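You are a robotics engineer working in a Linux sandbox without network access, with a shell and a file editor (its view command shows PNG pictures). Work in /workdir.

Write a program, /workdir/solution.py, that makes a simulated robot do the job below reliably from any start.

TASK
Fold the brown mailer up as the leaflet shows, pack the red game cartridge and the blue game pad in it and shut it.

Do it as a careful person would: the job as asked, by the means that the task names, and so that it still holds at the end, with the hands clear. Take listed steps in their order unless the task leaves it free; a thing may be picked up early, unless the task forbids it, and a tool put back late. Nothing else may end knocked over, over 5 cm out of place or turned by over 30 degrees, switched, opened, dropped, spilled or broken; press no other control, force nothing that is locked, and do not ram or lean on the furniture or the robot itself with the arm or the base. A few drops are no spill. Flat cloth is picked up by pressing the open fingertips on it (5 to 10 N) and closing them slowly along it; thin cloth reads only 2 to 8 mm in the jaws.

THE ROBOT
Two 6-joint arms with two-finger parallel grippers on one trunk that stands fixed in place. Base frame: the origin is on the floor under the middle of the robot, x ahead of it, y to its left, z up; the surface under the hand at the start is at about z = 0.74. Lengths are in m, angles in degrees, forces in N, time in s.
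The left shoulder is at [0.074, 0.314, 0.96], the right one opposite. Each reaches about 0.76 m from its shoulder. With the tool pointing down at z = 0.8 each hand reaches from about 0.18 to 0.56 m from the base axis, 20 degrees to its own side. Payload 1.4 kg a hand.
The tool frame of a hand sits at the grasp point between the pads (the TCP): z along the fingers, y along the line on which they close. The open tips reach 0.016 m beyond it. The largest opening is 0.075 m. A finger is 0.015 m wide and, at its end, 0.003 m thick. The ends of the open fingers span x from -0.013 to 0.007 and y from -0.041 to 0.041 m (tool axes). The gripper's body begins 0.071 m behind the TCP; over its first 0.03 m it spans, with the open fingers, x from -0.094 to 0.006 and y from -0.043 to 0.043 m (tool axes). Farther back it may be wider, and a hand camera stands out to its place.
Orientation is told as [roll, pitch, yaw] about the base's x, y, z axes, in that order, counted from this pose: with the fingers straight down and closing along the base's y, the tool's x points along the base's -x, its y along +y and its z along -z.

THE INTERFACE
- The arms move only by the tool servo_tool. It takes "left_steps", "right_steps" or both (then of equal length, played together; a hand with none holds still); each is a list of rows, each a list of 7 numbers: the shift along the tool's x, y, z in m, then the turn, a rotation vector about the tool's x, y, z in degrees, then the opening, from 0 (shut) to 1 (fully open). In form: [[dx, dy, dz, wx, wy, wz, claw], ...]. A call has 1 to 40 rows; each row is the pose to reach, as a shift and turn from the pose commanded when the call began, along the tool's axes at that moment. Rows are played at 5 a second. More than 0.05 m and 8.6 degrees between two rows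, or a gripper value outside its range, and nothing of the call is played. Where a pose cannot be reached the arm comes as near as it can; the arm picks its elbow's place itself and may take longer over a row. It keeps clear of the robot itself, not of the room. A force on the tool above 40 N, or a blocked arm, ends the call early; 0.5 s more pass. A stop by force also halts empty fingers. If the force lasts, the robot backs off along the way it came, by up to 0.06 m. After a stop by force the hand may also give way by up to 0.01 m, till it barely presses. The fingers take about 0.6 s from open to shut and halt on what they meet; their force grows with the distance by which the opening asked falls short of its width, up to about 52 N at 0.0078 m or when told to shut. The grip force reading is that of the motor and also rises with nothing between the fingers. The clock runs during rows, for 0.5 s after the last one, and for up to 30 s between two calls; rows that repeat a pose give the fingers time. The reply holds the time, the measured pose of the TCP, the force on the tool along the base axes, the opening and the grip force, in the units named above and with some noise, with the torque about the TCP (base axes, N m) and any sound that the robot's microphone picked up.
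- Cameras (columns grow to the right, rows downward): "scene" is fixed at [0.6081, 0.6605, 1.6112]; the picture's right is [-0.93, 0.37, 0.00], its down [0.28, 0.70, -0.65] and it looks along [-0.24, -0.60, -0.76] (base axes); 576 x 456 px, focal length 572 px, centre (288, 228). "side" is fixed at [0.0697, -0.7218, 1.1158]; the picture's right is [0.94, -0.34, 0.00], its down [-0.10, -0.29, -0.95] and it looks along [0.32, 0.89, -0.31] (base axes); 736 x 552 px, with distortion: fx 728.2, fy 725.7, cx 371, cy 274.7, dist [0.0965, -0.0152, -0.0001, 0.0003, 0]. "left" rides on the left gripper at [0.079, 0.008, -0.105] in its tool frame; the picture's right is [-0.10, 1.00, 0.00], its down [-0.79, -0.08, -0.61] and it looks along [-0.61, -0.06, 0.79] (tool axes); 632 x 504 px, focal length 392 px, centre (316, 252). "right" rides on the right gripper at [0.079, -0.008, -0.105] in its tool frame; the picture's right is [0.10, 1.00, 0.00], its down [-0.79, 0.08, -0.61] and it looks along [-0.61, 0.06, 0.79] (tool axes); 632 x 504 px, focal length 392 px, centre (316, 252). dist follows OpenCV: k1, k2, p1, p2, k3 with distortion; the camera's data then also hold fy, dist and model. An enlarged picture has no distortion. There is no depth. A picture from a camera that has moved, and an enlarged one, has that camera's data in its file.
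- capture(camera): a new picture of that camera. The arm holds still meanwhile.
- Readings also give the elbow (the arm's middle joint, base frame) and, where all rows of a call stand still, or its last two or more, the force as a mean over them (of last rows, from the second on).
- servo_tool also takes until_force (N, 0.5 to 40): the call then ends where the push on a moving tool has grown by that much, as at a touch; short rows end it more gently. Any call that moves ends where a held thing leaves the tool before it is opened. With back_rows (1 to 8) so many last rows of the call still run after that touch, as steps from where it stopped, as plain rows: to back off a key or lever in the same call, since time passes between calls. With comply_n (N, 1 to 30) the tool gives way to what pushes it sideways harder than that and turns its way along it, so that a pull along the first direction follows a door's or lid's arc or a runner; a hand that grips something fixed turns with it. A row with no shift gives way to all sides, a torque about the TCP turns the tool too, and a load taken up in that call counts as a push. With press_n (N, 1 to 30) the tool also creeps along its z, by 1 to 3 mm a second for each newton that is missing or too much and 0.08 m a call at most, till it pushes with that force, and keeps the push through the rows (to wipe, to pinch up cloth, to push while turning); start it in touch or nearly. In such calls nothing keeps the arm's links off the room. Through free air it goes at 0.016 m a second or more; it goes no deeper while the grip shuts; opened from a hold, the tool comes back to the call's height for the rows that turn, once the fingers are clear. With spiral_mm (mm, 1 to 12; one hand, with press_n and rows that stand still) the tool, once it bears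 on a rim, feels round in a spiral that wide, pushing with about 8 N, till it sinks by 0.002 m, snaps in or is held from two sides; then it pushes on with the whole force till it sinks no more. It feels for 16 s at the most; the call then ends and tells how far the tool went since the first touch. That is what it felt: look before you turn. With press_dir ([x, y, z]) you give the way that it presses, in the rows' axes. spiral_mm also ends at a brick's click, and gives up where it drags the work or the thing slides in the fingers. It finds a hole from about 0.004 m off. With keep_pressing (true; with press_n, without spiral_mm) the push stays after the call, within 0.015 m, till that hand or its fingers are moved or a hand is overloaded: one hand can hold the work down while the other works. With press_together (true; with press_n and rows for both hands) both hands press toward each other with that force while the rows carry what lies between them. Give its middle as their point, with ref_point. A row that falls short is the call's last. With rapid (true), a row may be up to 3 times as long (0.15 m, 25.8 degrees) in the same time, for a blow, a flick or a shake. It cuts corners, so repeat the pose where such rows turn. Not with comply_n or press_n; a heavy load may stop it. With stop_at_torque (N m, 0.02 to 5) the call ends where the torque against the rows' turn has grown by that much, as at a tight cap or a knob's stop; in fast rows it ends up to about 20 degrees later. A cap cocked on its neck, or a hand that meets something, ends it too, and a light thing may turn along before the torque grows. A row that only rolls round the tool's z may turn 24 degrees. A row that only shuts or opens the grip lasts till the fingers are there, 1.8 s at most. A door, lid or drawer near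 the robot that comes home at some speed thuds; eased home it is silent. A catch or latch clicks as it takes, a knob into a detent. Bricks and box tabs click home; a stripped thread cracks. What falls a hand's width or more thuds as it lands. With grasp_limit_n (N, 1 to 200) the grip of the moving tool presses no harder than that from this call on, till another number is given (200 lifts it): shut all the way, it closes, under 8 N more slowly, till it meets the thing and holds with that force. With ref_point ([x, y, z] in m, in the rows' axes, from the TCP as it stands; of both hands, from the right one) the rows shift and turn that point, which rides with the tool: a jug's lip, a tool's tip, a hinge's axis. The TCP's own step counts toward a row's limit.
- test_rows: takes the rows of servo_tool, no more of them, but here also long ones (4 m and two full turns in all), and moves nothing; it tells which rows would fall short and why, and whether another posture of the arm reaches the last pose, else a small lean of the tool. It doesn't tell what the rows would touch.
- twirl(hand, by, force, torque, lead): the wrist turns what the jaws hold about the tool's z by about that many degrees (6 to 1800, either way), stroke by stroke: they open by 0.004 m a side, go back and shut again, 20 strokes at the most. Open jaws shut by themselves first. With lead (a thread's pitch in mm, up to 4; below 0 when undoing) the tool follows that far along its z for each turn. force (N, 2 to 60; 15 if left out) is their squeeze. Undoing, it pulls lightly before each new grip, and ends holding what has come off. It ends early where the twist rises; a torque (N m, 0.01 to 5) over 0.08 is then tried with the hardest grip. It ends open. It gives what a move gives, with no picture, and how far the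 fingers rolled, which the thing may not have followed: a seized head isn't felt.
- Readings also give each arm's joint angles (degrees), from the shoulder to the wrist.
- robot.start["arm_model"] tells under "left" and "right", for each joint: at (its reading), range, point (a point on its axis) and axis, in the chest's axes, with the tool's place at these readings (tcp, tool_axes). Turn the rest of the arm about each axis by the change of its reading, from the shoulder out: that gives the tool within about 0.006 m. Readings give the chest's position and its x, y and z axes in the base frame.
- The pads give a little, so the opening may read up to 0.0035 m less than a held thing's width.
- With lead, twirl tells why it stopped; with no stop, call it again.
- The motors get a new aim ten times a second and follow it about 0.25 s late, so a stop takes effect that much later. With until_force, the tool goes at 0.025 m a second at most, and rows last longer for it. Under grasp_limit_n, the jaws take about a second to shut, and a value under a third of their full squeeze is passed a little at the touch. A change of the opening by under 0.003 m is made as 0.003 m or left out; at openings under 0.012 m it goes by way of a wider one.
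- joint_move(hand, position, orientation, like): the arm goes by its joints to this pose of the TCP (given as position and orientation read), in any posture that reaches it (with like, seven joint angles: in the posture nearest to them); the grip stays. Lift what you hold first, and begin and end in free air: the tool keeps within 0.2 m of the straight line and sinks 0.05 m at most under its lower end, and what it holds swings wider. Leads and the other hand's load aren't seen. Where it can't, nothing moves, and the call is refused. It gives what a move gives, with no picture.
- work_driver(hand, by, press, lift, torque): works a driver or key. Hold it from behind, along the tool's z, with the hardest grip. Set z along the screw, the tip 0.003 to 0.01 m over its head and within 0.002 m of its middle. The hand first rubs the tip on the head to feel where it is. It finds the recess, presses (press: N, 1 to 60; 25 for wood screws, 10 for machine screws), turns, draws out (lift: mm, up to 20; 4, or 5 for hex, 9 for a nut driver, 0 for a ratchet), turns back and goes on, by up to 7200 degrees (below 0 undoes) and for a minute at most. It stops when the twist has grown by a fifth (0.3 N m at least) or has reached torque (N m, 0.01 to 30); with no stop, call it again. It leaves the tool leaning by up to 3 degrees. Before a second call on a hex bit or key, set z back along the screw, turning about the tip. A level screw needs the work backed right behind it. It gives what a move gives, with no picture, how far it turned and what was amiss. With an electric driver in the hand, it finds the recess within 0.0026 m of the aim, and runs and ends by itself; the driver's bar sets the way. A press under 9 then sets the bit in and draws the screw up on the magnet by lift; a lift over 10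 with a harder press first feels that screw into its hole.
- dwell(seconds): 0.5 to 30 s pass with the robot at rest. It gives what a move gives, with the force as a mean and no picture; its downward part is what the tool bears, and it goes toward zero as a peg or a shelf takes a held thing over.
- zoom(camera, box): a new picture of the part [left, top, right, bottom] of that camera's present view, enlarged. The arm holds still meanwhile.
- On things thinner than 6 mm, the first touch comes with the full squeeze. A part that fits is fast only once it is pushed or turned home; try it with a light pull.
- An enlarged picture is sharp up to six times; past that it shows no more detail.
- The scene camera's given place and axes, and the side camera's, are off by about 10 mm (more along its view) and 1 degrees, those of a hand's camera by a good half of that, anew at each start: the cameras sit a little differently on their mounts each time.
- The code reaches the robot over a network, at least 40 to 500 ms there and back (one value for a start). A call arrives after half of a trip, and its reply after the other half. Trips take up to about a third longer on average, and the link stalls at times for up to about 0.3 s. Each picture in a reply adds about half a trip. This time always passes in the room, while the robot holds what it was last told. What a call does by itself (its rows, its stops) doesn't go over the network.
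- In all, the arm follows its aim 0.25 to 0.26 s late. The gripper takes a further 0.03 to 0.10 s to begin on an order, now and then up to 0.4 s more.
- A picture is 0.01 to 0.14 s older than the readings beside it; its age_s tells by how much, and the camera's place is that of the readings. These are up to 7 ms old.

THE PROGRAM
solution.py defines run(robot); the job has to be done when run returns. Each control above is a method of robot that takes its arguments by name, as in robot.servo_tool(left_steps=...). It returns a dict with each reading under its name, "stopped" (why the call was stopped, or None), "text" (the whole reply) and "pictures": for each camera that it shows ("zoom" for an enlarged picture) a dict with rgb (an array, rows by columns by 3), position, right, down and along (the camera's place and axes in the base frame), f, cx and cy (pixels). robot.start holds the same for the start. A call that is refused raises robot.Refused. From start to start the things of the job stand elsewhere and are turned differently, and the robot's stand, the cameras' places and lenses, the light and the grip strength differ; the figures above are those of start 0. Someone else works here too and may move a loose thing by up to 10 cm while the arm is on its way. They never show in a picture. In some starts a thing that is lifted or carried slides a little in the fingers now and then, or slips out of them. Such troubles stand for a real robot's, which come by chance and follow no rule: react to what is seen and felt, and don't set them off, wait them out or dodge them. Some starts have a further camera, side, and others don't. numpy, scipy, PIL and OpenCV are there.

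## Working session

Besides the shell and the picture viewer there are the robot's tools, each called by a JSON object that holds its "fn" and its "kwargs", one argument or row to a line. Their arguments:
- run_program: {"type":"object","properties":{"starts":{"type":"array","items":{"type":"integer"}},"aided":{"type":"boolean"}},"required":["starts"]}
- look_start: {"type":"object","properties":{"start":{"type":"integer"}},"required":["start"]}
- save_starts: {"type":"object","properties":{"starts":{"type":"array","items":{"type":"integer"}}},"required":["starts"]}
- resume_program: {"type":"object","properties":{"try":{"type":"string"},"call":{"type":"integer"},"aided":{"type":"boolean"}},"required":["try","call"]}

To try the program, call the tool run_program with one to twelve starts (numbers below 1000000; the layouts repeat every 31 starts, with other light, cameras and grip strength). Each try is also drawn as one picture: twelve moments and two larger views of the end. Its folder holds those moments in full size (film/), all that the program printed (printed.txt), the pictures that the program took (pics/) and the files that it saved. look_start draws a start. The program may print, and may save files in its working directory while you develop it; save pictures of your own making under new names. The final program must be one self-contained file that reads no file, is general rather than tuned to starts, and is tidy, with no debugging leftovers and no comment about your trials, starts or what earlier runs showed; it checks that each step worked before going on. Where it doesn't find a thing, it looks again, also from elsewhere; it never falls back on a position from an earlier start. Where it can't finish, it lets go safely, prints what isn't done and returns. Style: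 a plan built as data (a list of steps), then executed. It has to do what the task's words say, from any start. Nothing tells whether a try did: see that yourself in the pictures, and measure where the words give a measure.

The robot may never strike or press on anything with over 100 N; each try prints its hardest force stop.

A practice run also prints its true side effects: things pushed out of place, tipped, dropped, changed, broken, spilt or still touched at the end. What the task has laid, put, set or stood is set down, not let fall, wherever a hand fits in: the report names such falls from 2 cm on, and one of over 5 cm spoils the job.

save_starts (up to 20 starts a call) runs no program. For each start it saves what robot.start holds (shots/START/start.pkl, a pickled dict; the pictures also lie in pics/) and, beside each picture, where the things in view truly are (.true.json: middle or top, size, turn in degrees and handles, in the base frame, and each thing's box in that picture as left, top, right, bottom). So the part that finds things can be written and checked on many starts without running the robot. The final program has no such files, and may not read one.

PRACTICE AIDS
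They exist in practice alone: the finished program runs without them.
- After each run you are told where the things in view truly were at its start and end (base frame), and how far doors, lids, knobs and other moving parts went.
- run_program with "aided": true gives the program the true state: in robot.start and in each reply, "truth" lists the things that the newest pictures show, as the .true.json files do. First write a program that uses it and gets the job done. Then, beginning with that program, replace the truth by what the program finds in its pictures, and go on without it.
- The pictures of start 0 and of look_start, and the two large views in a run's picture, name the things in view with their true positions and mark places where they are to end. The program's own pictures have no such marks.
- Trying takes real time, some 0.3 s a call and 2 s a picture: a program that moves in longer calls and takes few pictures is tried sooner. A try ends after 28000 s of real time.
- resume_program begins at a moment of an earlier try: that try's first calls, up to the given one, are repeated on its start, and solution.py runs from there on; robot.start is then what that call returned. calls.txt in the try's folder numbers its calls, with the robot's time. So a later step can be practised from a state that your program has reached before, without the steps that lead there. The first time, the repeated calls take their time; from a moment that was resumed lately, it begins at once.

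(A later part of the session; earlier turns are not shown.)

```bash
cd /workdir && cat src/e_hands.py
```

```text
from d_belief import *

# ---------------------------------------------------------------- moving the hands

OPEN = 75.0
TIP = 16.0
# A finger in slices: place along the tool's z, how far it reaches along -x, and its thickness.
FINGER = [(14.5, -6, 3), (8, -12, 4), (0, -20, 5.5), (-10, -29, 7), (-22, -40, 12), (-36, -62, 17), (-50, -97, 22)]


STIFFNESS = np.radians([80, 80, 80, 10, 10, 10]) * 1000

# A point of a hand's path: its pose, its opening (None: as before) and the force that its tips are to exert there.
Stop = namedtuple("Stop", "pose grip push", defaults=(None, (0, 0, 0)))


class Trouble(Exception):
    """A step cannot be done."""


def tip_levers(hand, q):
    """For each joint, the torque that balances a unit force of the tips along x, y and z."""
    frames = arm_frames(hand, q)
    tips = place(frames[-1], (0, 0, TIP))
    return np.array([np.cross(f[:3, axis], tips - f[:3, 3]) for f, (_, axis) in zip(frames, LINKS)])


def pushing(hand, command, force):
    """The command at which the soft joints hold the tips at this place against a force."""
    q = joints_for(hand, command)[0]
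    return arm_frames(hand, q + tip_levers(hand, q) @ force * (1 / STIFFNESS + JOINT_SAG / 1000))[-1]


def _hand_balls():
    finger = [(x, t / 2, z, t / 2) for z, far, t in FINGER
              for x in np.linspace(6 - t / 2, far + t / 2, 2 + int(-far / 16))]
    body = [(x, y, -74, 13) for x in np.linspace(-86, -6, 5) for y in (-31, -15.5, 0, 15.5, 31)]
    body += [(-46, 0, z, 31) for z in (-112, -140, -166)]
    body += [(x, 0, -125, 12) for x in (0, 25, 50)] + [(85, 0, -120, 20)]
    return np.array(finger), np.array(body, float)


FINGER_BALLS, BODY_BALLS = _hand_balls()


def robot_balls(hand, tool, opening):
    """Balls (x, y, z, radius) that stand for a hand and its arm."""
    finger = FINGER_BALLS + (0, opening / 2, 0, 0)
    balls = np.vstack([finger, finger * (1, -1, 1, 1), BODY_BALLS])
    balls[:, :3] = place(tool, balls[:, :3])
    frames = arm_frames(hand, joints_for(hand, tool)[0])
    elbow, wrist = place(frames[2], (0, 0, 60)), frames[3][:3, 3]
    arm = np.c_[np.vstack([np.linspace(elbow, wrist, 6), place(frames[4], [(0, 0, 0), (0, 0, 45)])]), (40, 40, 42, 46, 54, 60, 56, 32)]
    return np.vstack([balls, arm])


def hand_mask(picture, mount, opening):
    """The part of its camera's picture that a hand covers."""
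    slices = [[(x, opening / 2 + y, z) for x in (6, far) for y in (0, t)] for z, far, t in [(TIP, -6, 3), *FINGER]]
    parts = [np.array(a + b) * (1, side, 1) for a, b in zip(slices, slices[1:]) for side in (1, -1)]
    mask = np.zeros(picture["rgb"].shape[:2], np.uint8)
    for part in parts + [[(x, y, z) for x in (-5, -98) for y in (-45, 45) for z in (-58, -85)]]:
        cv2.fillConvexPoly(mask, cv2.convexHull(np.int32(pixels(picture, place(inverse(mount), part)))), 1)
    return grown(mask, 6)


def stand_gap(balls):
    """Least distance of balls from the robot's stand, a beam with a post under each shoulder."""
    x, y, z, radius = balls.T
    beam = np.hypot(np.maximum(x - 170, 0), np.maximum(z - 870, 0))
    post = np.hypot(np.maximum(np.hypot(x - 60, abs(y) - 300) - 60, 0), np.maximum(z - 1020, 0))
    return (np.minimum(beam, post) - radius).min()


def _panel_sides():
    sides = np.tile([0, 0, 1e3], (len(PANELS), 16, 1))
    for i, (*_, outline) in enumerate(PANELS.values()):
        hull = cv2.convexHull(np.float32(outline))[:, 0]
        out = unit(np.roll(hull, -1, 0) - hull)[:, ::-1] * (1, -1)
        sides[i, :len(hull)] = np.c_[out, (out * hull).sum(1)]
    return sides


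PANEL_SIDES = _panel_sides()


def panel_gaps(balls, panels):
    """Least distance of balls from each of the panels, which are given by their poses."""
    local = np.einsum("pji,pnj->pni", panels[:, :3, :3], balls[None, :, :3] - panels[:, None, :3, 3])
    beside = (np.einsum("pni,pki->pnk", local[..., :2], PANEL_SIDES[..., :2]) - PANEL_SIDES[:, None, :, 2]).max(2)
    return (np.hypot(np.maximum(beside, 0), local[..., 2]) - np.minimum(balls[:, 3], 42) - CARD / 2).min(1)


def ball_gap(a, b):
    return (norm(a[:, None, :3] - b[None, :, :3]) - a[:, None, 3] - b[None, :, 3]).min()


class Hands:
    """Moves the hands to true poses: the errors that the belief knows of are taken out of each command."""

    def __init__(self, robot, belief):
        self.robot, self.belief, self.reply, self.clicks = robot, belief, robot.start, 0
        self.sent = {hand: read_pose(self.reply, hand) for hand in HANDS}
        self.grip = {hand: min(self.opening(hand), OPEN) for hand in HANDS}
        self.limit, self.adrift = dict.fromkeys(HANDS, 200), set()

    def opening(self, hand):
        return self.reply[hand + "_opening"] * 1000

    def reading(self, hand):
        return read_pose(self.reply, hand)

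    def pose(self, hand):
        return self.belief.true_tool(hand, self.reading(hand))

    def bearing(self, hand):
        """The true pose of a hand that pushes on something, and the force of its tips."""
        q = joints_for(hand, self.reading(hand))[0]
        torques = (joints_for(hand, self.sent[hand])[0] - q) * STIFFNESS
        trust = 1 / np.array([4, 4, 4, 1, 1, 1])
        force = np.linalg.lstsq(tip_levers(hand, q) * trust[:, None], torques * trust, rcond=None)[0]
        return self.belief.true_tool(hand, arm_frames(hand, q - torques * JOINT_SAG / 1000)[-1]), force

    def aim(self, hand):
        return self.belief.true_tool(hand, self.sent[hand])

    def balls(self, hand):
        return robot_balls(hand, self.pose(hand), self.opening(hand))

    def room(self, hand, pose):
        """How far a pose is from the arm's limits, and the hand from the robot's stand and its body from the table."""
        balls = robot_balls(hand, pose, 50)
        body = balls[2 * len(FINGER_BALLS):]
        return min(self.belief.command_for(hand, pose)[1], stand_gap(balls), (body[:, 2] - body[:, 3]).min() - TABLE)

    def _commands(self, hand, stops):
        """The commanded pose and opening for each of the stops; a stop is a pose or a Stop."""
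        commands, grip = [], self.grip[hand]
        for stop in stops:
            pose, opening, push = stop if isinstance(stop, Stop) else Stop(stop)
            grip = grip if opening is None else opening
            command, room = self.belief.command_for(hand, pose)
            if room < 0:
                raise Trouble(f"the {hand} hand cannot reach {np.round(pose[:3, 3])}")
            pushes = (pushing(hand, command, np.multiply(push, part)) for part in (1, 0.85, 0.7, 0.5, 0.25) if any(push))
            allowed = (aim for aim in pushes if joints_for(hand, aim)[1] > 0 and stand_gap(robot_balls(hand, aim, grip)) > -4)
            commands.append((next(allowed, command), grip))
        return commands

    def _rows(self, hand, commands, pace):
        """The way through commands in short steps."""
        rows, last, grip = [], self.sent[hand], self.grip[hand]
        for command, opening in commands:
            way = twist(inverse(last) @ command)
            count = int(max(norm(way[:3]) / pace, norm(way[3:]) / min(7.5, pace / 2), abs(opening - grip) / (2.5 * pace))) + 1
            rows += [(between(last, command, k / count), grip + (opening - grip) * k / count) for k in range(1, count + 1)]
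            last, grip = command, opening
        return rows

    def move(self, paths, pace=12.0, rest=1, **options):
        """Play paths for one hand or both; pace is in mm a row. Card that slips from the fingers does not end them."""
        commands = {hand: self._commands(hand, stops) for hand, stops in paths.items()}
        for _ in range(4):
            commands = self._play({hand: self._rows(hand, way, pace) for hand, way in commands.items()}, rest, options)
            if not commands:
                return
        raise Trouble("the fingers keep losing their hold")

    def _play(self, rows, rest, options):
        """Send rows to the robot. Gives what is left of them, for both hands, if the fingers lost hold of something."""
        count = max(map(len, rows.values())) + rest
        rows = {hand: (r + r[-1:] * count)[:count] for hand, r in rows.items()}
        for first in range(0, count, 40):
            steps = {hand + "_steps": [[*(twist(inverse(self.sent[hand]) @ command) / (1e3, 1e3, 1e3, 1, 1, 1)).tolist(),
                                        float(np.clip(grip / OPEN, 0, 1))] for command, grip in r[first:first + 40]]
                     for hand, r in rows.items()}
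            self.hear(self.robot.servo_tool(**steps, **options))
            stopped = self.reply["stopped"]
            if stopped:
                done = min(first + int((re.findall(r"row (\d+)", stopped) or [1])[0]), count) - 1
                left = {hand: rows[hand][done:] if hand in rows else [(self.sent[hand], self.grip[hand])] for hand in HANDS}
                self.sent, self.adrift = {hand: self.reading(hand) for hand in HANDS}, set(HANDS)
                self.grip = {hand: left[hand][0][1] for hand in HANDS}
                if "left the tool" not in stopped:
                    raise Trouble(stopped.split(";")[0])
                return left
            short = re.search(r"(left|right) hand out of reach.*?row (\d+)", self.reply["text"])
            for hand, r in rows.items():
                self.sent[hand], self.grip[hand] = r[first:first + (int(short[2]) if short else 40)][-1]
            if short:
                self.adrift.add(short[1])
                if any(norm((r[-1][0] - self.sent[hand])[:3, 3]) > 25 for hand, r in rows.items()):
                    raise Trouble(f"the {short[1]} arm was in its own way")
                break
        return None

    def anchor(self, hand):
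        """In free air, make sure of the commanded pose again after the robot has cut a move short."""
        if hand in self.adrift:
            self.adrift.remove(hand)
            self.sent[hand] = self.reading(hand)
            self.hear(self.robot.joint_move(hand=hand, position=self.reply[hand + "_position"],
                                            orientation=self.reply[hand + "_orientation"], like=self.reply[hand + "_joint angles"]))

    def hear(self, reply):
        self.reply = reply
        self.clicks += "click" in reply["text"]

    def wait(self, seconds):
        self.hear(self.robot.dwell(seconds=seconds))

    def go(self, hand, *stops, limit=200, **options):
        """Move one hand; limit is the most that its fingers may squeeze."""
        if limit != self.limit[hand]:
            options["grasp_limit_n"] = self.limit[hand] = limit
        self.move({hand: stops}, **options)

    def set_grip(self, hand, opening, **options):
        self.go(hand, Stop(self.aim(hand), opening), **{"pace": 30, "rest": 3, **options})

    def settle(self, hand, pose, within=1.0, tries=3, most=25.0):
        """Lead the command past the pose until the soft arm has really got there."""
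        for _ in range(tries):
            now, aim = self.pose(hand), self.aim(hand)
            if norm(pose[:3, 3] - now[:3, 3]) < within and norm(twist(inverse(now) @ pose)[3:]) < within:
                return
            lead = aim[:3, 3] - now[:3, 3]
            aim[:3, :3] = pose[:3, :3] @ now[:3, :3].T @ aim[:3, :3]
            aim[:3, 3] = pose[:3, 3] + lead * min(1, most / (norm(lead) + 1e-6))
            self.go(hand, aim)

    def lead(self, hand, pose):
        """The shift and turn by which the command runs ahead of a pose that the hand has got to."""
        return self.aim(hand) @ inverse(pose)

    def snap(self, camera):
        return self.robot.capture(camera=camera)["pictures"][camera]
```

```bash
cd /workdir && cat src/f_job.py
```

```text
from e_hands import *

# ---------------------------------------------------------------- the job

ALONG_PANEL = np.array([[0, 0, -1, 0], [1, 0, 0, 0], [0, -1, 0, 0], [0, 0, 0, 1.0]])


def upright(spot, yaw=0.0, lean=0.0, toward=0.0):
    """Tool with its tips at a spot, fingers down, its body leaning toward a compass direction."""
    return shift(*spot) @ spin(2, toward) @ spin(1, lean) @ spin(2, yaw - toward) @ DOWN @ shift(z=-TIP)


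def standing_by(hand):
    return upright((300, 330 * SIDE[hand], TABLE + 170))


def beside(crease, x, z, slope, camera, pitch=0.0, opening=0.0):
    """Tool with its outer fingertip at (x, z) of a crease's frame and its fingers rising from there at a slope.

    The camera is on the +y or -y side of that frame, and pitch leans the hand toward the camera."""
    return (crease @ shift(x, 0, z) @ spin(1, -slope) @ ALONG_PANEL @ spin(2, 90 - 90 * camera)
            @ spin(1, -pitch) @ shift(0, -camera * opening / 2, -TIP))


def pointing(tips, back, camera):
    """Tool with its tips at a spot, its body in one direction from there and its camera about in another."""
    z = -unit(np.asarray(back, float))
    y = unit(np.cross(z, camera))
    pose = shift(*tips)
    pose[:3, :3] = np.c_[np.cross(y, z), y, z]
    return pose @ shift(z=-TIP)


def polar(radius, angle, outside=0.0):
    """A point of a panel that is folded by an angle, or that far outside of it, in the crease's frame."""
    return radius * cos(angle) + outside * sin(angle), radius * sin(angle) - outside * cos(angle)


class Shifted(Exception):
    """The mailer is not where the step took it to be."""


class Job:
    def __init__(self, robot):
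        self.robot, self.casts, self.edge = robot, {}, 165.0
        self.hold, self.worker = None, "left"
        start = robot.start
        self.belief = Belief({hand: fit_mount(start["pictures"][hand], hand, start[hand + "_opening"] * 1000)[0]
                              for hand in HANDS})
        self.hands = Hands(robot, self.belief)

    # ------------------------------------------------------------ places

    def panels(self, **changed):
        angles = [changed.get(crease, self.belief.angle(crease)) for crease in CREASES]
        return self.belief.mailer() @ panel_frames(angles)

    def crease(self, name, along=0.0, **changed):
        """Frame on a crease: x out along the unfolded panel, z to the inside; along is a place on the flat blank."""
        parent, (x, y), axis, _ = PANELS[name]
        origin = (along, y) if axis[0] else (x, along)
        return self.panels(**changed)[PANEL[parent]] @ shift(*origin) @ spin(2, atan2(axis[0], -axis[1]))

    def spot(self, x, y, z=0.0):
        return place(self.belief.mailer(), (x, y, z))

    def heading(self):
        return self.belief.x[2]

    @staticmethod
    def near_side(crease):
        """Which side of a crease's frame is toward the robot."""
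        return -np.sign(crease[0, 1])

    def gaps(self, hand, pose, opening, other=None, panels=None):
        """How far a hand at this pose keeps from the table, the leaflet behind it, the other arm and the mailer."""
        balls = robot_balls(hand, pose, opening)
        other = self.hands.balls(OTHER[hand]) if other is None else other
        x, y, z, radius = (balls - (self.edge + 385, 0, TABLE, 0)).T
        return np.array([(z - radius).min() - 8, (np.maximum(0.3 * z - x, abs(y) - 330) - radius).min(), ball_gap(balls, other) - 25,
                         panel_gaps(balls, self.panels() if panels is None else panels).min()])

    # ------------------------------------------------------------ travelling

    def travel(self, hand, goal, opening=None):
        """Through free air to a pose, after the other hand has made way if it is free."""
        other = OTHER[hand]
        if not (self.hold and self.hold.hand == other):
            passing = [robot_balls(hand, pose, OPEN) for pose in self._leg(hand, self.hands.aim(hand), goal)]
            if ball_gap(np.vstack(passing), self.hands.balls(other)) < 70:
                self.go_round(other, standing_by(other))
        self.go_round(hand, goal, opening)

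    def go_round(self, hand, goal, opening=None):
        """Through free air to a pose, by the shortest way that keeps clear."""
        self.hands.anchor(hand)
        ends = [Stop(self.hands.aim(hand), self.hands.grip[hand]), Stop(goal, self.hands.grip[hand] if opening is None else opening)]
        other, panels = self.hands.balls(OTHER[hand]), self.panels()
        end_gaps = [self.gaps(hand, pose, grip, other, panels) for pose, grip, _ in ends]
        end_room = min(1, *(self.hands.room(hand, end.pose) for end in ends))

        def spare(pose, grip, _):
            need = np.minimum(*(gaps + 0.25 * norm(pose[:3, 3] - end.pose[:3, 3]) for gaps, end in zip(end_gaps, ends))).clip(max=18)
            return (self.gaps(hand, pose, grip, other, panels) - need).min() if self.hands.room(hand, pose) >= end_room else -99

        nodes = ends + [Stop(way, grip) for pose, grip, _ in ends for far in (30, 80) for way in (pose @ shift(z=-far), shift(z=far) @ pose)]
        for count, slack in ((0, 2), (40, 2), (120, 10)):
            nodes = nodes[:10] + [node for node in self._waypoints(hand, ends, count) if spare(*node) > -slack]
            path = self._route(hand, nodes, lambda stop: spare(*stop) > -slack)
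            if path:
                self.hands.go(hand, *path, pace=35)
                return
        raise Trouble(f"no free way for the {hand} hand")

    @staticmethod
    def _waypoints(hand, ends, count):
        """Poses scattered over the room between and above two ends."""
        chance = np.random.default_rng(0)
        for _ in range(count):
            part = chance.uniform()
            pose = arm_frames(hand, sum(w * joints_for(hand, end.pose)[0] for w, end in zip((1 - part, part), ends)))[-1]
            spot = ends[0].pose[:3, 3] * (1 - part) + ends[1].pose[:3, 3] * part + chance.uniform((-130, -110, 10), (60, 110, 190))
            pose = spin(2, joints_for(hand, pose)[0][0]) @ spin(1, chance.uniform(-45, 5)) @ spin(2, -joints_for(hand, pose)[0][0]) @ pose
            pose[:3, 3] = spot
            yield Stop(pose, ends[1].grip)

    def _route(self, hand, nodes, clear):
        """The shortest clear chain of legs from the first node to the second."""
        cost = np.array([[25 + norm(twist(inverse(a.pose) @ b.pose) * (1, 1, 1, 2, 2, 2)) for b in nodes] for a in nodes])
        legs = {}
        for _ in range(150):
            length, before = dijkstra(cost, indices=0, return_predecessors=True)
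            if np.isinf(length[1]):
                break
            chain = [1]
            while chain[0]:
                chain.insert(0, before[chain[0]])
            for a, b in zip(chain, chain[1:]):
                if (a, b) not in legs:
                    poses = self._leg(hand, nodes[a].pose, nodes[b].pose)
                    legs[a, b] = list(map(Stop, poses, np.linspace(nodes[a].grip, nodes[b].grip, len(poses) + 1)[1:]))
                    if not all(map(clear, legs[a, b][::-1])):
                        cost[a, b] = np.inf
                        break
            else:
                return [stop for leg in zip(chain, chain[1:]) for stop in legs[leg]]
        return None

    @staticmethod
    def _leg(hand, a, b):
        """Poses from a to b: the tips on a straight line, the hand turning as its joints would."""
        (qa, _), (qb, _) = joints_for(hand, a), joints_for(hand, b)
        count = int(np.ceil(max(norm(b[:3, 3] - a[:3, 3]) / 25, norm(twist(inverse(a) @ b)[3:]) / 6) - 1e-3))
        poses = []
        for part in np.arange(1, count + 1) / max(count, 1):
            pose = arm_frames(hand, qa + (qb - qa) * part)[-1]
            pose[:3, 3] = a[:3, 3] + (b[:3, 3] - a[:3, 3]) * part
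            poses.append(pose)
        return poses[:-1] + [b]

    def stand_by(self, hand):
        if norm(twist(inverse(self.hands.aim(hand)) @ standing_by(hand))) > 25:
            self.travel(hand, standing_by(hand))

    def let_go(self):
        """End the hold on the mailer, if there is one."""
        if self.hold:
            hand, pose, _, pinch = self.hold
            self.hold = None
            self.hands.go(hand, pose, pace=25, rest=0)
            if pinch:
                self.hands.set_grip(hand, 30)
            self.hands.go(hand, pose @ shift(z=-45), pace=20, rest=0)

    # ------------------------------------------------------------ looking

    def camera(self, hand, pose=None):
        return (self.hands.pose(hand) if pose is None else pose) @ self.belief.mounts[hand]

    def view(self, camera):
        picture, hands = self.hands.snap(camera), self.hands
        if camera in HANDS:
            pose = self.camera(camera)
            arms = (ball_mask(picture, pose, hands.balls(OTHER[camera]), 8)
                    | hand_mask(picture, self.belief.mounts[camera], hands.opening(camera)))
        else:
            pose = camera_pose(picture)
            arms = ball_mask(picture, pose, np.vstack([hands.balls(hand) for hand in HANDS]), 8)
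        return View(picture, pose, self.casts.setdefault(camera, colour_cast(picture)), arms)

    def glance(self, hand, doubtful=()):
        """Take a picture from where the hand is and fit the mailer to it."""
        return self.fit(self.view(hand), hand, doubtful)

    def fit(self, view, hand, doubtful=()):
        """Fit the mailer to a view; where it fits badly, see whether the mailer has been moved."""
        belief, reading = self.belief, self.hands.reading(hand)
        quality = belief.see(view, hand, reading, doubtful)
        if (quality or 0) < 0.5:
            pose = view.find_mailer(panel_frames(belief.x[ANGLES]), self.heading() + np.arange(-30, 31, 15), 0.6)
            if pose is not None and norm(pose[:2] - belief.x[:2]) < 140:
                known = belief.x.copy(), belief.cov.copy()
                belief.put(pose, 10, 4)
                moved = belief.see(view, hand, reading, doubtful)
                if (moved or 0) > 0.75:
                    return moved
                belief.x, belief.cov = known
        return quality

    def viewpoints(self, hand, target, distances=(220, 280)):
        """Poses of the tool from which its camera has a target in the free, upper part of its picture."""
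        toward_base = atan2(*(arm_base(hand)[:3, 3] - target)[1::-1])
        to_tool = spin(0, -13) @ inverse(self.belief.mounts[hand])
        for distance in distances:
            for rise, count in ((80, 6), (60, 10), (42, 12), (25, 12)):
                for bearing in toward_base + np.arange(count) * 360 / count:
                    for roll in (0, 50, -50):
                        pose = (shift(*target) @ spin(2, bearing) @ spin(1, -rise) @ shift(distance) @ spin(1, -90)
                                @ spin(2, -90 + roll) @ to_tool)
                        if self.hands.room(hand, pose) > 6:
                            yield pose

    def overlook(self, hand, target, distance=340):
        """A view of a place from as steeply above it as the arm can get."""
        for pose in self.viewpoints(hand, np.array(target), (distance,)):
            if self.gaps(hand, pose, OPEN, robot_balls(OTHER[hand], standing_by(OTHER[hand]), OPEN)).min() > 25:
                self.travel(hand, pose, OPEN)
                break
        return self.view(hand)

    def overviews(self, hands, spots):
        """Views of the table, one after the other: by the scene camera, and by the hands at spots on their side."""
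        yield self.view("scene")
        for hand in hands:
            for x, y in spots:
                yield self.overlook(hand, (x, y * SIDE[hand], TABLE))
            self.stand_by(hand)
            yield self.view("scene")

    def find_mailer(self, hand):
        """Search the table for the mailer, and make sure of it with a hand's camera."""
        self.stand_by(hand)
        self.let_go()
        self.stand_by(OTHER[hand])
        for view in self.overviews([hand, OTHER[hand]], ((420, 0), (420, 160), (560, 60))):
            pose = view.find_mailer(panel_frames(self.belief.x[ANGLES]), range(0, 360, 20))
            if pose is not None:
                known = self.belief.x[:3].copy()
                self.belief.put(pose, 20, 3)
                self.take_viewpoint(hand, (), ())
                if (self.glance(hand) or 0) > FITS:
                    return True
                self.belief.put(known, 20, 3)
        return False

    def take_viewpoint(self, hand, creases, unlike):
        """Go where the named creases, or else the mailer's place, show best; not near the places of earlier pictures."""
        wanted = [crease_index(crease) for crease in creases] or [0, 1, 2]
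        panels, other = self.panels(), self.hands.balls(OTHER[hand])
        target = np.mean([place(panels[PANEL[name]], CORNERS[PANEL[name]].mean(0)) for name in creases or ["base"]], 0)
        lens, now, best = self.robot.start["pictures"][hand], self.hands.aim(hand), []
        own = hand_mask(lens, self.belief.mounts[hand], OPEN)
        for pose in self.viewpoints(hand, target):
            camera = self.camera(hand, pose)
            if self.gaps(hand, pose, OPEN, other, panels).min() > 25 and all(norm(camera[:3, 3] - spot) > 90 for spot in unlike):
                effort = norm(joints_for(hand, pose)[0] - joints_for(hand, now)[0]) / 400
                best.append((self.belief.worth(lens, camera, own | ball_mask(lens, camera, other, 8), wanted) - effort, pose))
        if not best:
            raise Trouble("there is no place to look from")
        self.travel(hand, max(best, key=lambda view: view[0])[1], OPEN)

    def look(self, hand, creases=(), unlike=()):
        """Look at the mailer until a picture fits, doubting more each time. Gives the place of the camera."""
        unlike = list(unlike)
        for attempt in range(4):
            if attempt == 2:
                self.find_mailer(hand)
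            elif attempt:
                self.belief.jostle(12, 5, 4)
            self.take_viewpoint(hand, creases, unlike)
            unlike.append(self.camera(hand)[:3, 3])
            if (self.glance(hand, creases if attempt < 3 else CREASES) or 0) > FITS:
                return unlike[-1]
        raise Trouble("the mailer does not look as it should")

    def free_hand(self):
        return OTHER[self.hold.hand] if self.hold else self.worker

    def check(self, wanted):
        """Make sure that creases are folded to within their ranges; a doubtful picture calls for another."""
        hand, places, failed = self.free_hand(), [], False
        for _ in range(3):
            places.append(self.look(hand, list(wanted), places))
            wrong = [name for name, (least, most) in wanted.items() if not least <= self.belief.angle(name) <= most]
            if wrong and failed:
                break
            if not wrong and all(self.belief.doubt(name) < 2.4 for name in wanted):
                return
            failed = bool(wrong)
        if wrong:
            angle, carried = self.belief.angle(wrong[0]), [CREASES[panel - 1] for panel in carried_by(wrong[0])]
            if carried[1:]:
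                self.look(hand, carried)
            raise Trouble(f"the {wrong[0]} stands at {angle:.0f} degrees")

    def survey(self):
        """Find the table's edge and the mailer, and learn the errors of both arms from it."""
        edges = []
        for hand in HANDS:
            self.stand_by(hand)
        for hand in HANDS:
            self.travel(hand, upright((250, 210 * SIDE[hand], TABLE + 220)), OPEN)
            edges.append(self.view(hand).table_edge())
        self.edge = max(edges)
        if not self.find_mailer("left"):
            raise Trouble("the mailer is nowhere to be seen")
        self.look("left", unlike=[self.camera("left")[:3, 3]])
        self.stand_by("left")
        self.look("right", unlike=[self.look("right")])
        self.stand_by("right")
```

```bash
cd /workdir && cat src/h_pack.py; cat dev/xq.py dev/y1.py
```

```text
from g_fold import *

# ---------------------------------------------------------------- packing

# Ways to take an item, the best first: how far the hand leans, how far its tips are from the middle, and its turn.
GRASPS = [(pitch, along, turn) for turn in (0, 90) for pitch, along in ((10, -5), (20, -5), (30, -8), (40, -8), (50, -8), (51, -18))]


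def grasp(pitch, along):
    """Tool across an item, in the item's frame."""
    return upright((along, 0, 5 + 6 * sin(pitch)), 0, pitch, 180)


class Packer(Folder):
    def __init__(self, robot):
        super().__init__(robot)
        self.places, self.carried = {}, None

    def seek(self, item):
        for view in self.overviews([item.hand, OTHER[item.hand]], ((400, 290), (400, 90), (580, 290), (580, 90), (400, 450))):
            where = view.find_item(item)
            if where is not None:
                return where
        raise Trouble(f"the {item.name} is nowhere to be seen")

    def way_to_take(self, item, where):
        """The item's frame, turned to suit the arm, and the best grasp that is in reach."""
        ways = [way for way in GRASPS if not way[2] or item.length < OPEN - 6]
        rooms = np.array([[min(self.hands.room(item.hand, shift(z=z) @ where @ spin(2, turn + flip) @ grasp(*way)) for z in (0, 25))
                           for flip in (0, 180)] for *way, turn in ways])
        best = np.argmax(np.minimum(rooms.max(1), 8))
        return where @ spin(2, ways[best][2] + 180 * rooms[best].argmax()), ways[best]

    def hover(self, item):
        """Bring the open hand over an item. Gives the item's frame as seen from there, and the grasp."""
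        where = self.places.pop(item, None)
        self.stand_by(OTHER[item.hand])
        for aside in (0, 0, 20, -20, 35, -35):
            where, way = self.way_to_take(item, self.seek(item) if where is None else where)
            pose = where @ grasp(*way[:2]) @ shift(abs(aside), aside, -70)
            while self.hands.room(item.hand, pose) < 2 and pose[0, 3] > 400:
                pose = shift(-10) @ pose
            self.travel(item.hand, pose, OPEN)
            seen = self.view(item.hand).find_item(item)
            if seen is not None and norm((seen - where)[:3, 3]) < 15:
                self.places[item] = seen
                return self.way_to_take(item, seen)
            where = seen
        raise Trouble(f"the {item.name} does not show from above")

    def pick(self, item, where, way):
        """Take an item just off the table. Gives the tool's pose in the item's frame."""
        hand, hands, pose = item.hand, self.hands, where @ grasp(*way[:2])
        self.travel(hand, shift(z=25) @ pose, OPEN)
        hands.settle(hand, shift(z=25) @ pose, 1.5)
        hands.go(hand, hands.lead(hand, shift(z=25) @ pose) @ pose, pace=8)
        if hands.pose(hand)[2, 3] > pose[2, 3] + 7:
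            raise Trouble(f"the fingers came down on the {item.name}")
        hands.settle(hand, pose, 1.5, 2)
        hands.go(hand, Stop(hands.aim(hand), 0), pace=8, rest=3)
        held = inverse(where) @ hands.pose(hand)
        self.carried = item
        self.note(hand, f"picked {twist(inverse(pose) @ hands.pose(hand))}")  # dev
        self.carry(item, shift(z=20) @ pose)
        return shift(y=-held[1, 3]) @ spin(2, -atan2(-held[0, 1], held[1, 1])) @ held

    def carry(self, item, *stops, **options):
        self.hands.go(item.hand, *stops, **options)
        if self.hands.opening(item.hand) < item.width - 8:
            raise Trouble(f"the {item.name} is not in the fingers")

    def set_down(self, item, pose, lead, opening):
        self.carry(item, down(lead @ pose, 1), pace=5, rest=2)
        self.note(item.hand, f"put {twist(inverse(pose) @ self.hands.pose(item.hand))}")  # dev
        self.hands.set_grip(item.hand, opening, pace=6)
        self.carried = None

    def clear_away(self, item):
        """Move an item to where it is in easy reach and clear of all that the mailer will do."""
        hand, hands, goal = item.hand, self.hands, self.across()
        swept = np.vstack([place(lying(*pose), RIM_POINT[::6]) for pose in np.linspace(self.belief.x[:3], goal, 9)])
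        free = lambda spot: min(norm(swept[:, :2] - spot).min() - 85, norm(spot - goal[:2]) - 325)
        where, way = self.hover(item)
        if free(where[:2, 3]) < 0 or way != GRASPS[0]:
            spots = [np.array((x, y * SIDE[hand])) for x in np.arange(goal[0], min(self.edge + 300, 541), 20) for y in range(340, item.farthest, 20)]
            spot = max(spots, key=lambda spot: min(free(spot), 10) - norm(spot - where[:2, 3]) / 50)
            held = self.pick(item, where, way)
            pose = self.roomiest(hand, [lying(*spot, yaw) @ held for yaw in (0, 30 * SIDE[hand])], lambda pose: [pose])
            self.carry(item, *self._leg(hand, hands.aim(hand), shift(z=20) @ pose), pace=25)
            hands.settle(hand, shift(z=20) @ pose, 2)
            self.set_down(item, pose, hands.lead(hand, shift(z=20) @ pose), OPEN)
            self.places[item] = pose @ inverse(held)
            if free(self.hover(item)[0][:2, 3]) < min(free(spot), 0) - 15:
                raise Trouble(f"the {item.name} is still in the way")
        self.stand_by(hand)

    def has_moved(self, hand):
        """Whether a glance shows that the mailer is far from where it was."""
        was = self.belief.x[:3].copy()
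        self.belief.jostle(1.5, 0.5, 0.5)
        quality = self.glance(hand)
        return (quality is not None and quality < 0.4) or norm((self.belief.x[:3] - was) * (1, 1, 2)) > 20

    def pack(self, item):
        """Lay an item into the mailer, on what is there. The hand leans away from the open lid."""
        hand, hands, level = item.hand, self.hands, item.level
        if self.hover(item)[1] != GRASPS[0]:
            self.clear_away(item)
        held = self.pick(item, *self.hover(item))
        at = lambda x, y, z, roll: (self.belief.mailer() @ shift(x * OUTWARD[hand], y, z + item.width / 2 * sin(roll))
                                    @ spin(0, roll) @ spin(2, 90 + 90 * OUTWARD[hand]) @ held)
        taken_at = hands.aim(hand)
        for stops in ([*self._leg(hand, taken_at, at(190, -6, 20, 15)), at(165, -6, 75, 15)], [at(0, -6, 72, 15)]):
            self.carry(item, *stops, pace=25)
            if self.has_moved(hand):
                self.carry(item, *self._leg(hand, hands.aim(hand), shift(z=55) @ taken_at), taken_at, pace=25)
                self.set_down(item, shift(z=-20) @ taken_at, np.eye(4), OPEN)
                self.stand_by(hand)
                self.look(hand)
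                raise Shifted
        over, near = at(0, -6, 72, 15), at(0, 2 - level / 5, CARD + level + 14, 10)
        hands.settle(hand, over)
        self.carry(item, hands.lead(hand, over) @ near, pace=8)
        hands.settle(hand, near)
        lead = hands.lead(hand, near)
        self.set_down(item, at(0, 4 - level / 5, CARD + level, 10), lead, item.width + 5)
        hands.go(hand, lead @ near, lead @ over, pace=10)
        self.places.pop(item)
        self.belief.jostle(2, 1)

    def check_packed(self, item):
        """Make sure that an item lies within the walls."""
        for hand in (item.hand, OTHER[item.hand]):
            view = self.overlook(hand, self.spot(0, -10, 20), 230)
            self.fit(view, hand)
            points = view.on_plane(np.argwhere(view.tinted(item, 0.4) & ~view.arms)[:, ::-1], TABLE + CARD + item.level + 12)
            points = place(inverse(self.belief.mailer()), points)[:, :2]
            inside = points[(abs(points) < (78, 52)).all(1)]
            self.note(hand, f"packed {len(inside)} of {(norm(points) < 140).sum()} area {len(inside) > 3 and cv2.contourArea(cv2.convexHull(np.float32(inside)))}")  # dev
            if len(inside) > 0.9 * (norm(points) < 140).sum() + 50:
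                if cv2.contourArea(cv2.convexHull(np.float32(inside))) > 0.5 * item.length * item.width:
                    return
        raise Trouble(f"the {item.name} is not in the mailer")
from j_plan import *
import pickle, os, time, json
say=print
def print(*a,**k):
    with open('log.txt','a') as f: say(*a,file=f)
np.set_printoptions(precision=1, suppress=True, linewidth=220)
TN={'front wall':'front','back wall':'back','tuck flap':'flap','left lid wing':'left wing','right lid wing':'right wing'}
def short(n): return ''.join(w[0].upper() if w in('left','right') else w[:3] for w in n.split())
class Spy:
    def __init__(s,robot,n=0):
        s.r=robot; s.start=robot.start; s.Refused=robot.Refused; s.n=s.n0=n; s.ang={}; s.things={}; s.t=0; s.note(robot.start)
    def note(s,r):
        s.fresh=set(); s.t=r.get('time_s',s.t)
        for t in r.get('truth',[]):
            if 'now' in t:
                if t['name'].startswith('brown mailer'): k=TN.get(t['name'][13:],t['name'][13:]); s.ang[k]=t['now']; s.fresh.add(k)
            else: s.things[t['name']]=t; s.fresh.add(t['name'])
        snd=[l for l in r.get('text','').split('\n') if l.strip() and not re.match(r'time_s|(left|right)_(mean|pos|ori|con|ft_|ope|gri|joi|elb)|chest|(left|right) joints allow|truth|stops so far|taken|Picture|picture',l)]
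        if snd and s.n>s.n0: print('   TEXT',s.n,[l[:200] for l in snd])
    def __getattr__(s,k):
        f=getattr(s.r,k)
        def g(*a,**kw):
            r=f(*a,**kw); s.n+=1; s.note(r); return r
        return g
    def pose(s):
        t=s.things.get('brown mailer'); return t and np.array([t['centre'][0]*1000,t['centre'][1]*1000,t['yaw']])
def pd(a,b): d=a-b; d[2]=wrap(d[2]); return d
class Dev(Worker):
    last={}; teach=False; offset=None; looks=0
    def note(j,h,tag,K=None,pt=(0,0,TIP)):
        a=j.robot.ang; t=j.robot.things.get('brown mailer'); s=''
        if K is not None:
            P,F=j.hands.bearing(h); p=place(inverse(K)@P,pt); F=F@K[:3,:3]; b=atan2(p[2],p[0])
            s=f'r{np.hypot(p[0],p[2]):.0f} b{b:.0f} y{p[1]:.0f} Fr{F[0]*cos(b)+F[2]*sin(b):.1f} Ft{F[2]*cos(b)-F[0]*sin(b):.1f} '
        if t: a={**a,'x':t['centre'][0]*1000,'y':t['centre'][1]*1000,'yaw':t['yaw'],'tilt':t['tilt']}
        ch={k:v for k,v in a.items() if abs(v-j.last.get(k,0))>0.9}; j.last={**j.last,**ch}
        print(f'  #{j.robot.n} {tag} {s}op{j.hands.opening(h):.1f} |',' '.join(f'{short(k)} {v:g}' for k,v in ch.items()))
    def view(j,camera):
        v=super().view(camera); fi=v.find_item; spy=j.robot
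        pickle.dump(dict(n=spy.n,hand=camera,camera=v.camera,cast=j.casts[camera],arms=np.packbits(v.arms),reading=j.hands.reading(camera) if camera in HANDS else None,x=j.belief.x.copy(),cov=j.belief.cov.astype('f8'),mounts=j.belief.mounts,ang=dict(spy.ang),fresh=spy.fresh,things=spy.things,offset=j.offset,step=j.step),open(f'view{spy.n:03d}.pkl','wb'))
        def logged(item):
            v.last=None; w=fi(item); t=spy.things.get(item.name)
            print(f'  item#{spy.n} {camera} {item.name[:3]}',v.last and np.array(v.last),None if w is None else w[:2,3],'' if w is None or not t else f'err {np.r_[w[:2,3]-np.multiply(t["centre"][:2],1000),wrap(2*(atan2(w[1,0],w[0,0])-t["yaw"]-90))/2]}')
            return w
        v.find_item=logged
        return v
    def attempt(j,step):
        try: super().attempt(step)
        except Shifted: print('  shifted'); raise
    def hook(j):
        see=j.belief.see
        def logged(view,hand,reading,doubtful=()):
            b,spy=j.belief,j.robot; x0=b.x.copy(); q=see(view,hand,reading,doubtful); j.looks+=1
            open(f'see{spy.n:03d}.json','w').write(json.dumps(list(doubtful)))
            tp=spy.pose(); e=None if tp is None or 'brown mailer' not in spy.fresh else pd(b.x[:3],tp)
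            ok=bool(q and q>FITS); s=''
            for c in CREASES:
                bad=c in spy.fresh and abs(b.angle(c)-spy.ang[c])>5
                if c in doubtful or bad: s+=f' {short(c)} {x0[crease_index(c)]:.0f}>{b.angle(c):.0f}~{b.doubt(c):.1f}({spy.ang.get(c)}{"" if c in spy.fresh else "?"}){"!" if bad else ""}'
                if bad and j.teach and (ok or c not in doubtful) and abs(b.angle(c)-spy.ang[c])>8: b.expect(c,spy.ang[c],1)
            if e is not None and ok:
                if j.offset is not None and j.step>0 and (norm((e-j.offset)[:2])>4.5 or abs((e-j.offset)[2])>2.5):
                    s+=' POSE!'
                    if j.teach: b.x[:3]=b.x[:3]-e+j.offset
                else: j.offset=e if j.offset is None or j.step==0 else 0.7*j.offset+0.3*e
            print(f'  see#{spy.n} {hand[0]} q{q and round(q,2)} d{b.x[:3]-x0[:3]} e{e}{s}')
            return q
        j.belief.see=logged
    def state(j):
        s=j.robot; t=s.things.get('brown mailer')
        return f'{t and s.pose()} '+' '.join(f'{short(k)} {v:.0f}{"" if k in s.fresh else "?"}' for k,v in s.ang.items() if abs(v)>1.5)
    def save(j):
        s=j.robot
        pickle.dump(dict(job=dict(casts=j.casts,edge=j.edge,worker=j.worker,home=j.home,clicks_before=j.clicks_before,leeway=2.0,failures=0,offset=j.offset,step=j.step),hold=j.hold and tuple(j.hold),holding=[k for k,p in enumerate(PLAN) if p.hold is j.holding][0],places={k.name:v for k,v in j.places.items()},
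            lens={h:{**s.start['pictures'][h],'rgb':np.zeros((504,632,1),np.uint8)} for h in HANDS},mounts=j.belief.mounts,x=j.belief.x,cov=j.belief.cov,sent=j.hands.sent,clicks=j.hands.clicks,grip=j.hands.grip,reply={k:v for k,v in j.hands.reply.items() if k not in('pictures','truth')},ang=s.ang,things=s.things),open(f'ck{s.n}.pkl','wb'))
def dev_job(robot,src=None,call_=None):
    spy=Spy(robot,call_ or 0)
    if src:
        ck=pickle.load(open(f'/workdir/runs/{src}/ck{call_}.pkl','rb'))
        spy.start={**ck['reply'],'pictures':ck['lens']}
        j=Dev.__new__(Dev); j.__dict__.update(ck['job']); j.hold=ck['hold'] and Hold(*ck['hold']); j.holding=PLAN[ck['holding']].hold; j.carried=None
        j.places={i:ck['places'][i.name] for i in (CARTRIDGE,PAD) if i.name in ck['places']}
        j.robot=spy; j.belief=Belief(ck['mounts']); j.belief.x,j.belief.cov=ck['x'],ck['cov']
        j.hands=Hands(spy,j.belief); j.hands.sent,j.hands.grip=ck['sent'],ck['grip'];  j.hands.clicks=ck.get("clicks",0); spy.ang={**ck['ang'],**spy.ang}; spy.things={**ck['things'],**spy.things}
    else: j=Dev(spy); j.step=0
    j.hook(); return j
def play(j,until=99,most=4):
    t0=time.process_time(); end='ok'
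    try:
        while j.step<min(until,len(PLAN)):
            j.carry_out(PLAN[j.step]); j.step+=1; j.save()
            print(f'== {j.step-1} {PLAN[j.step-1].name} ck{j.robot.n} t={j.robot.t:.0f} cpu={time.process_time()-t0:.0f}',j.state(),f'edge {j.edge}'*(j.step==1),flush=True)
        if j.step==len(PLAN): j.withdraw(); j.hands.snap('scene')
    except Exception as e:
        import traceback; end=f'FAILED {PLAN[min(j.step,len(PLAN)-1)].name}: {e!r}'
        if not isinstance(e,Trouble): print(traceback.format_exc())
    print('END',end,j.step,j.state()); say(end[:70],j.step)
from xq import *
def run(robot):
    j=dev_job(robot); j.teach=False; j.patience=3; play(j)
```

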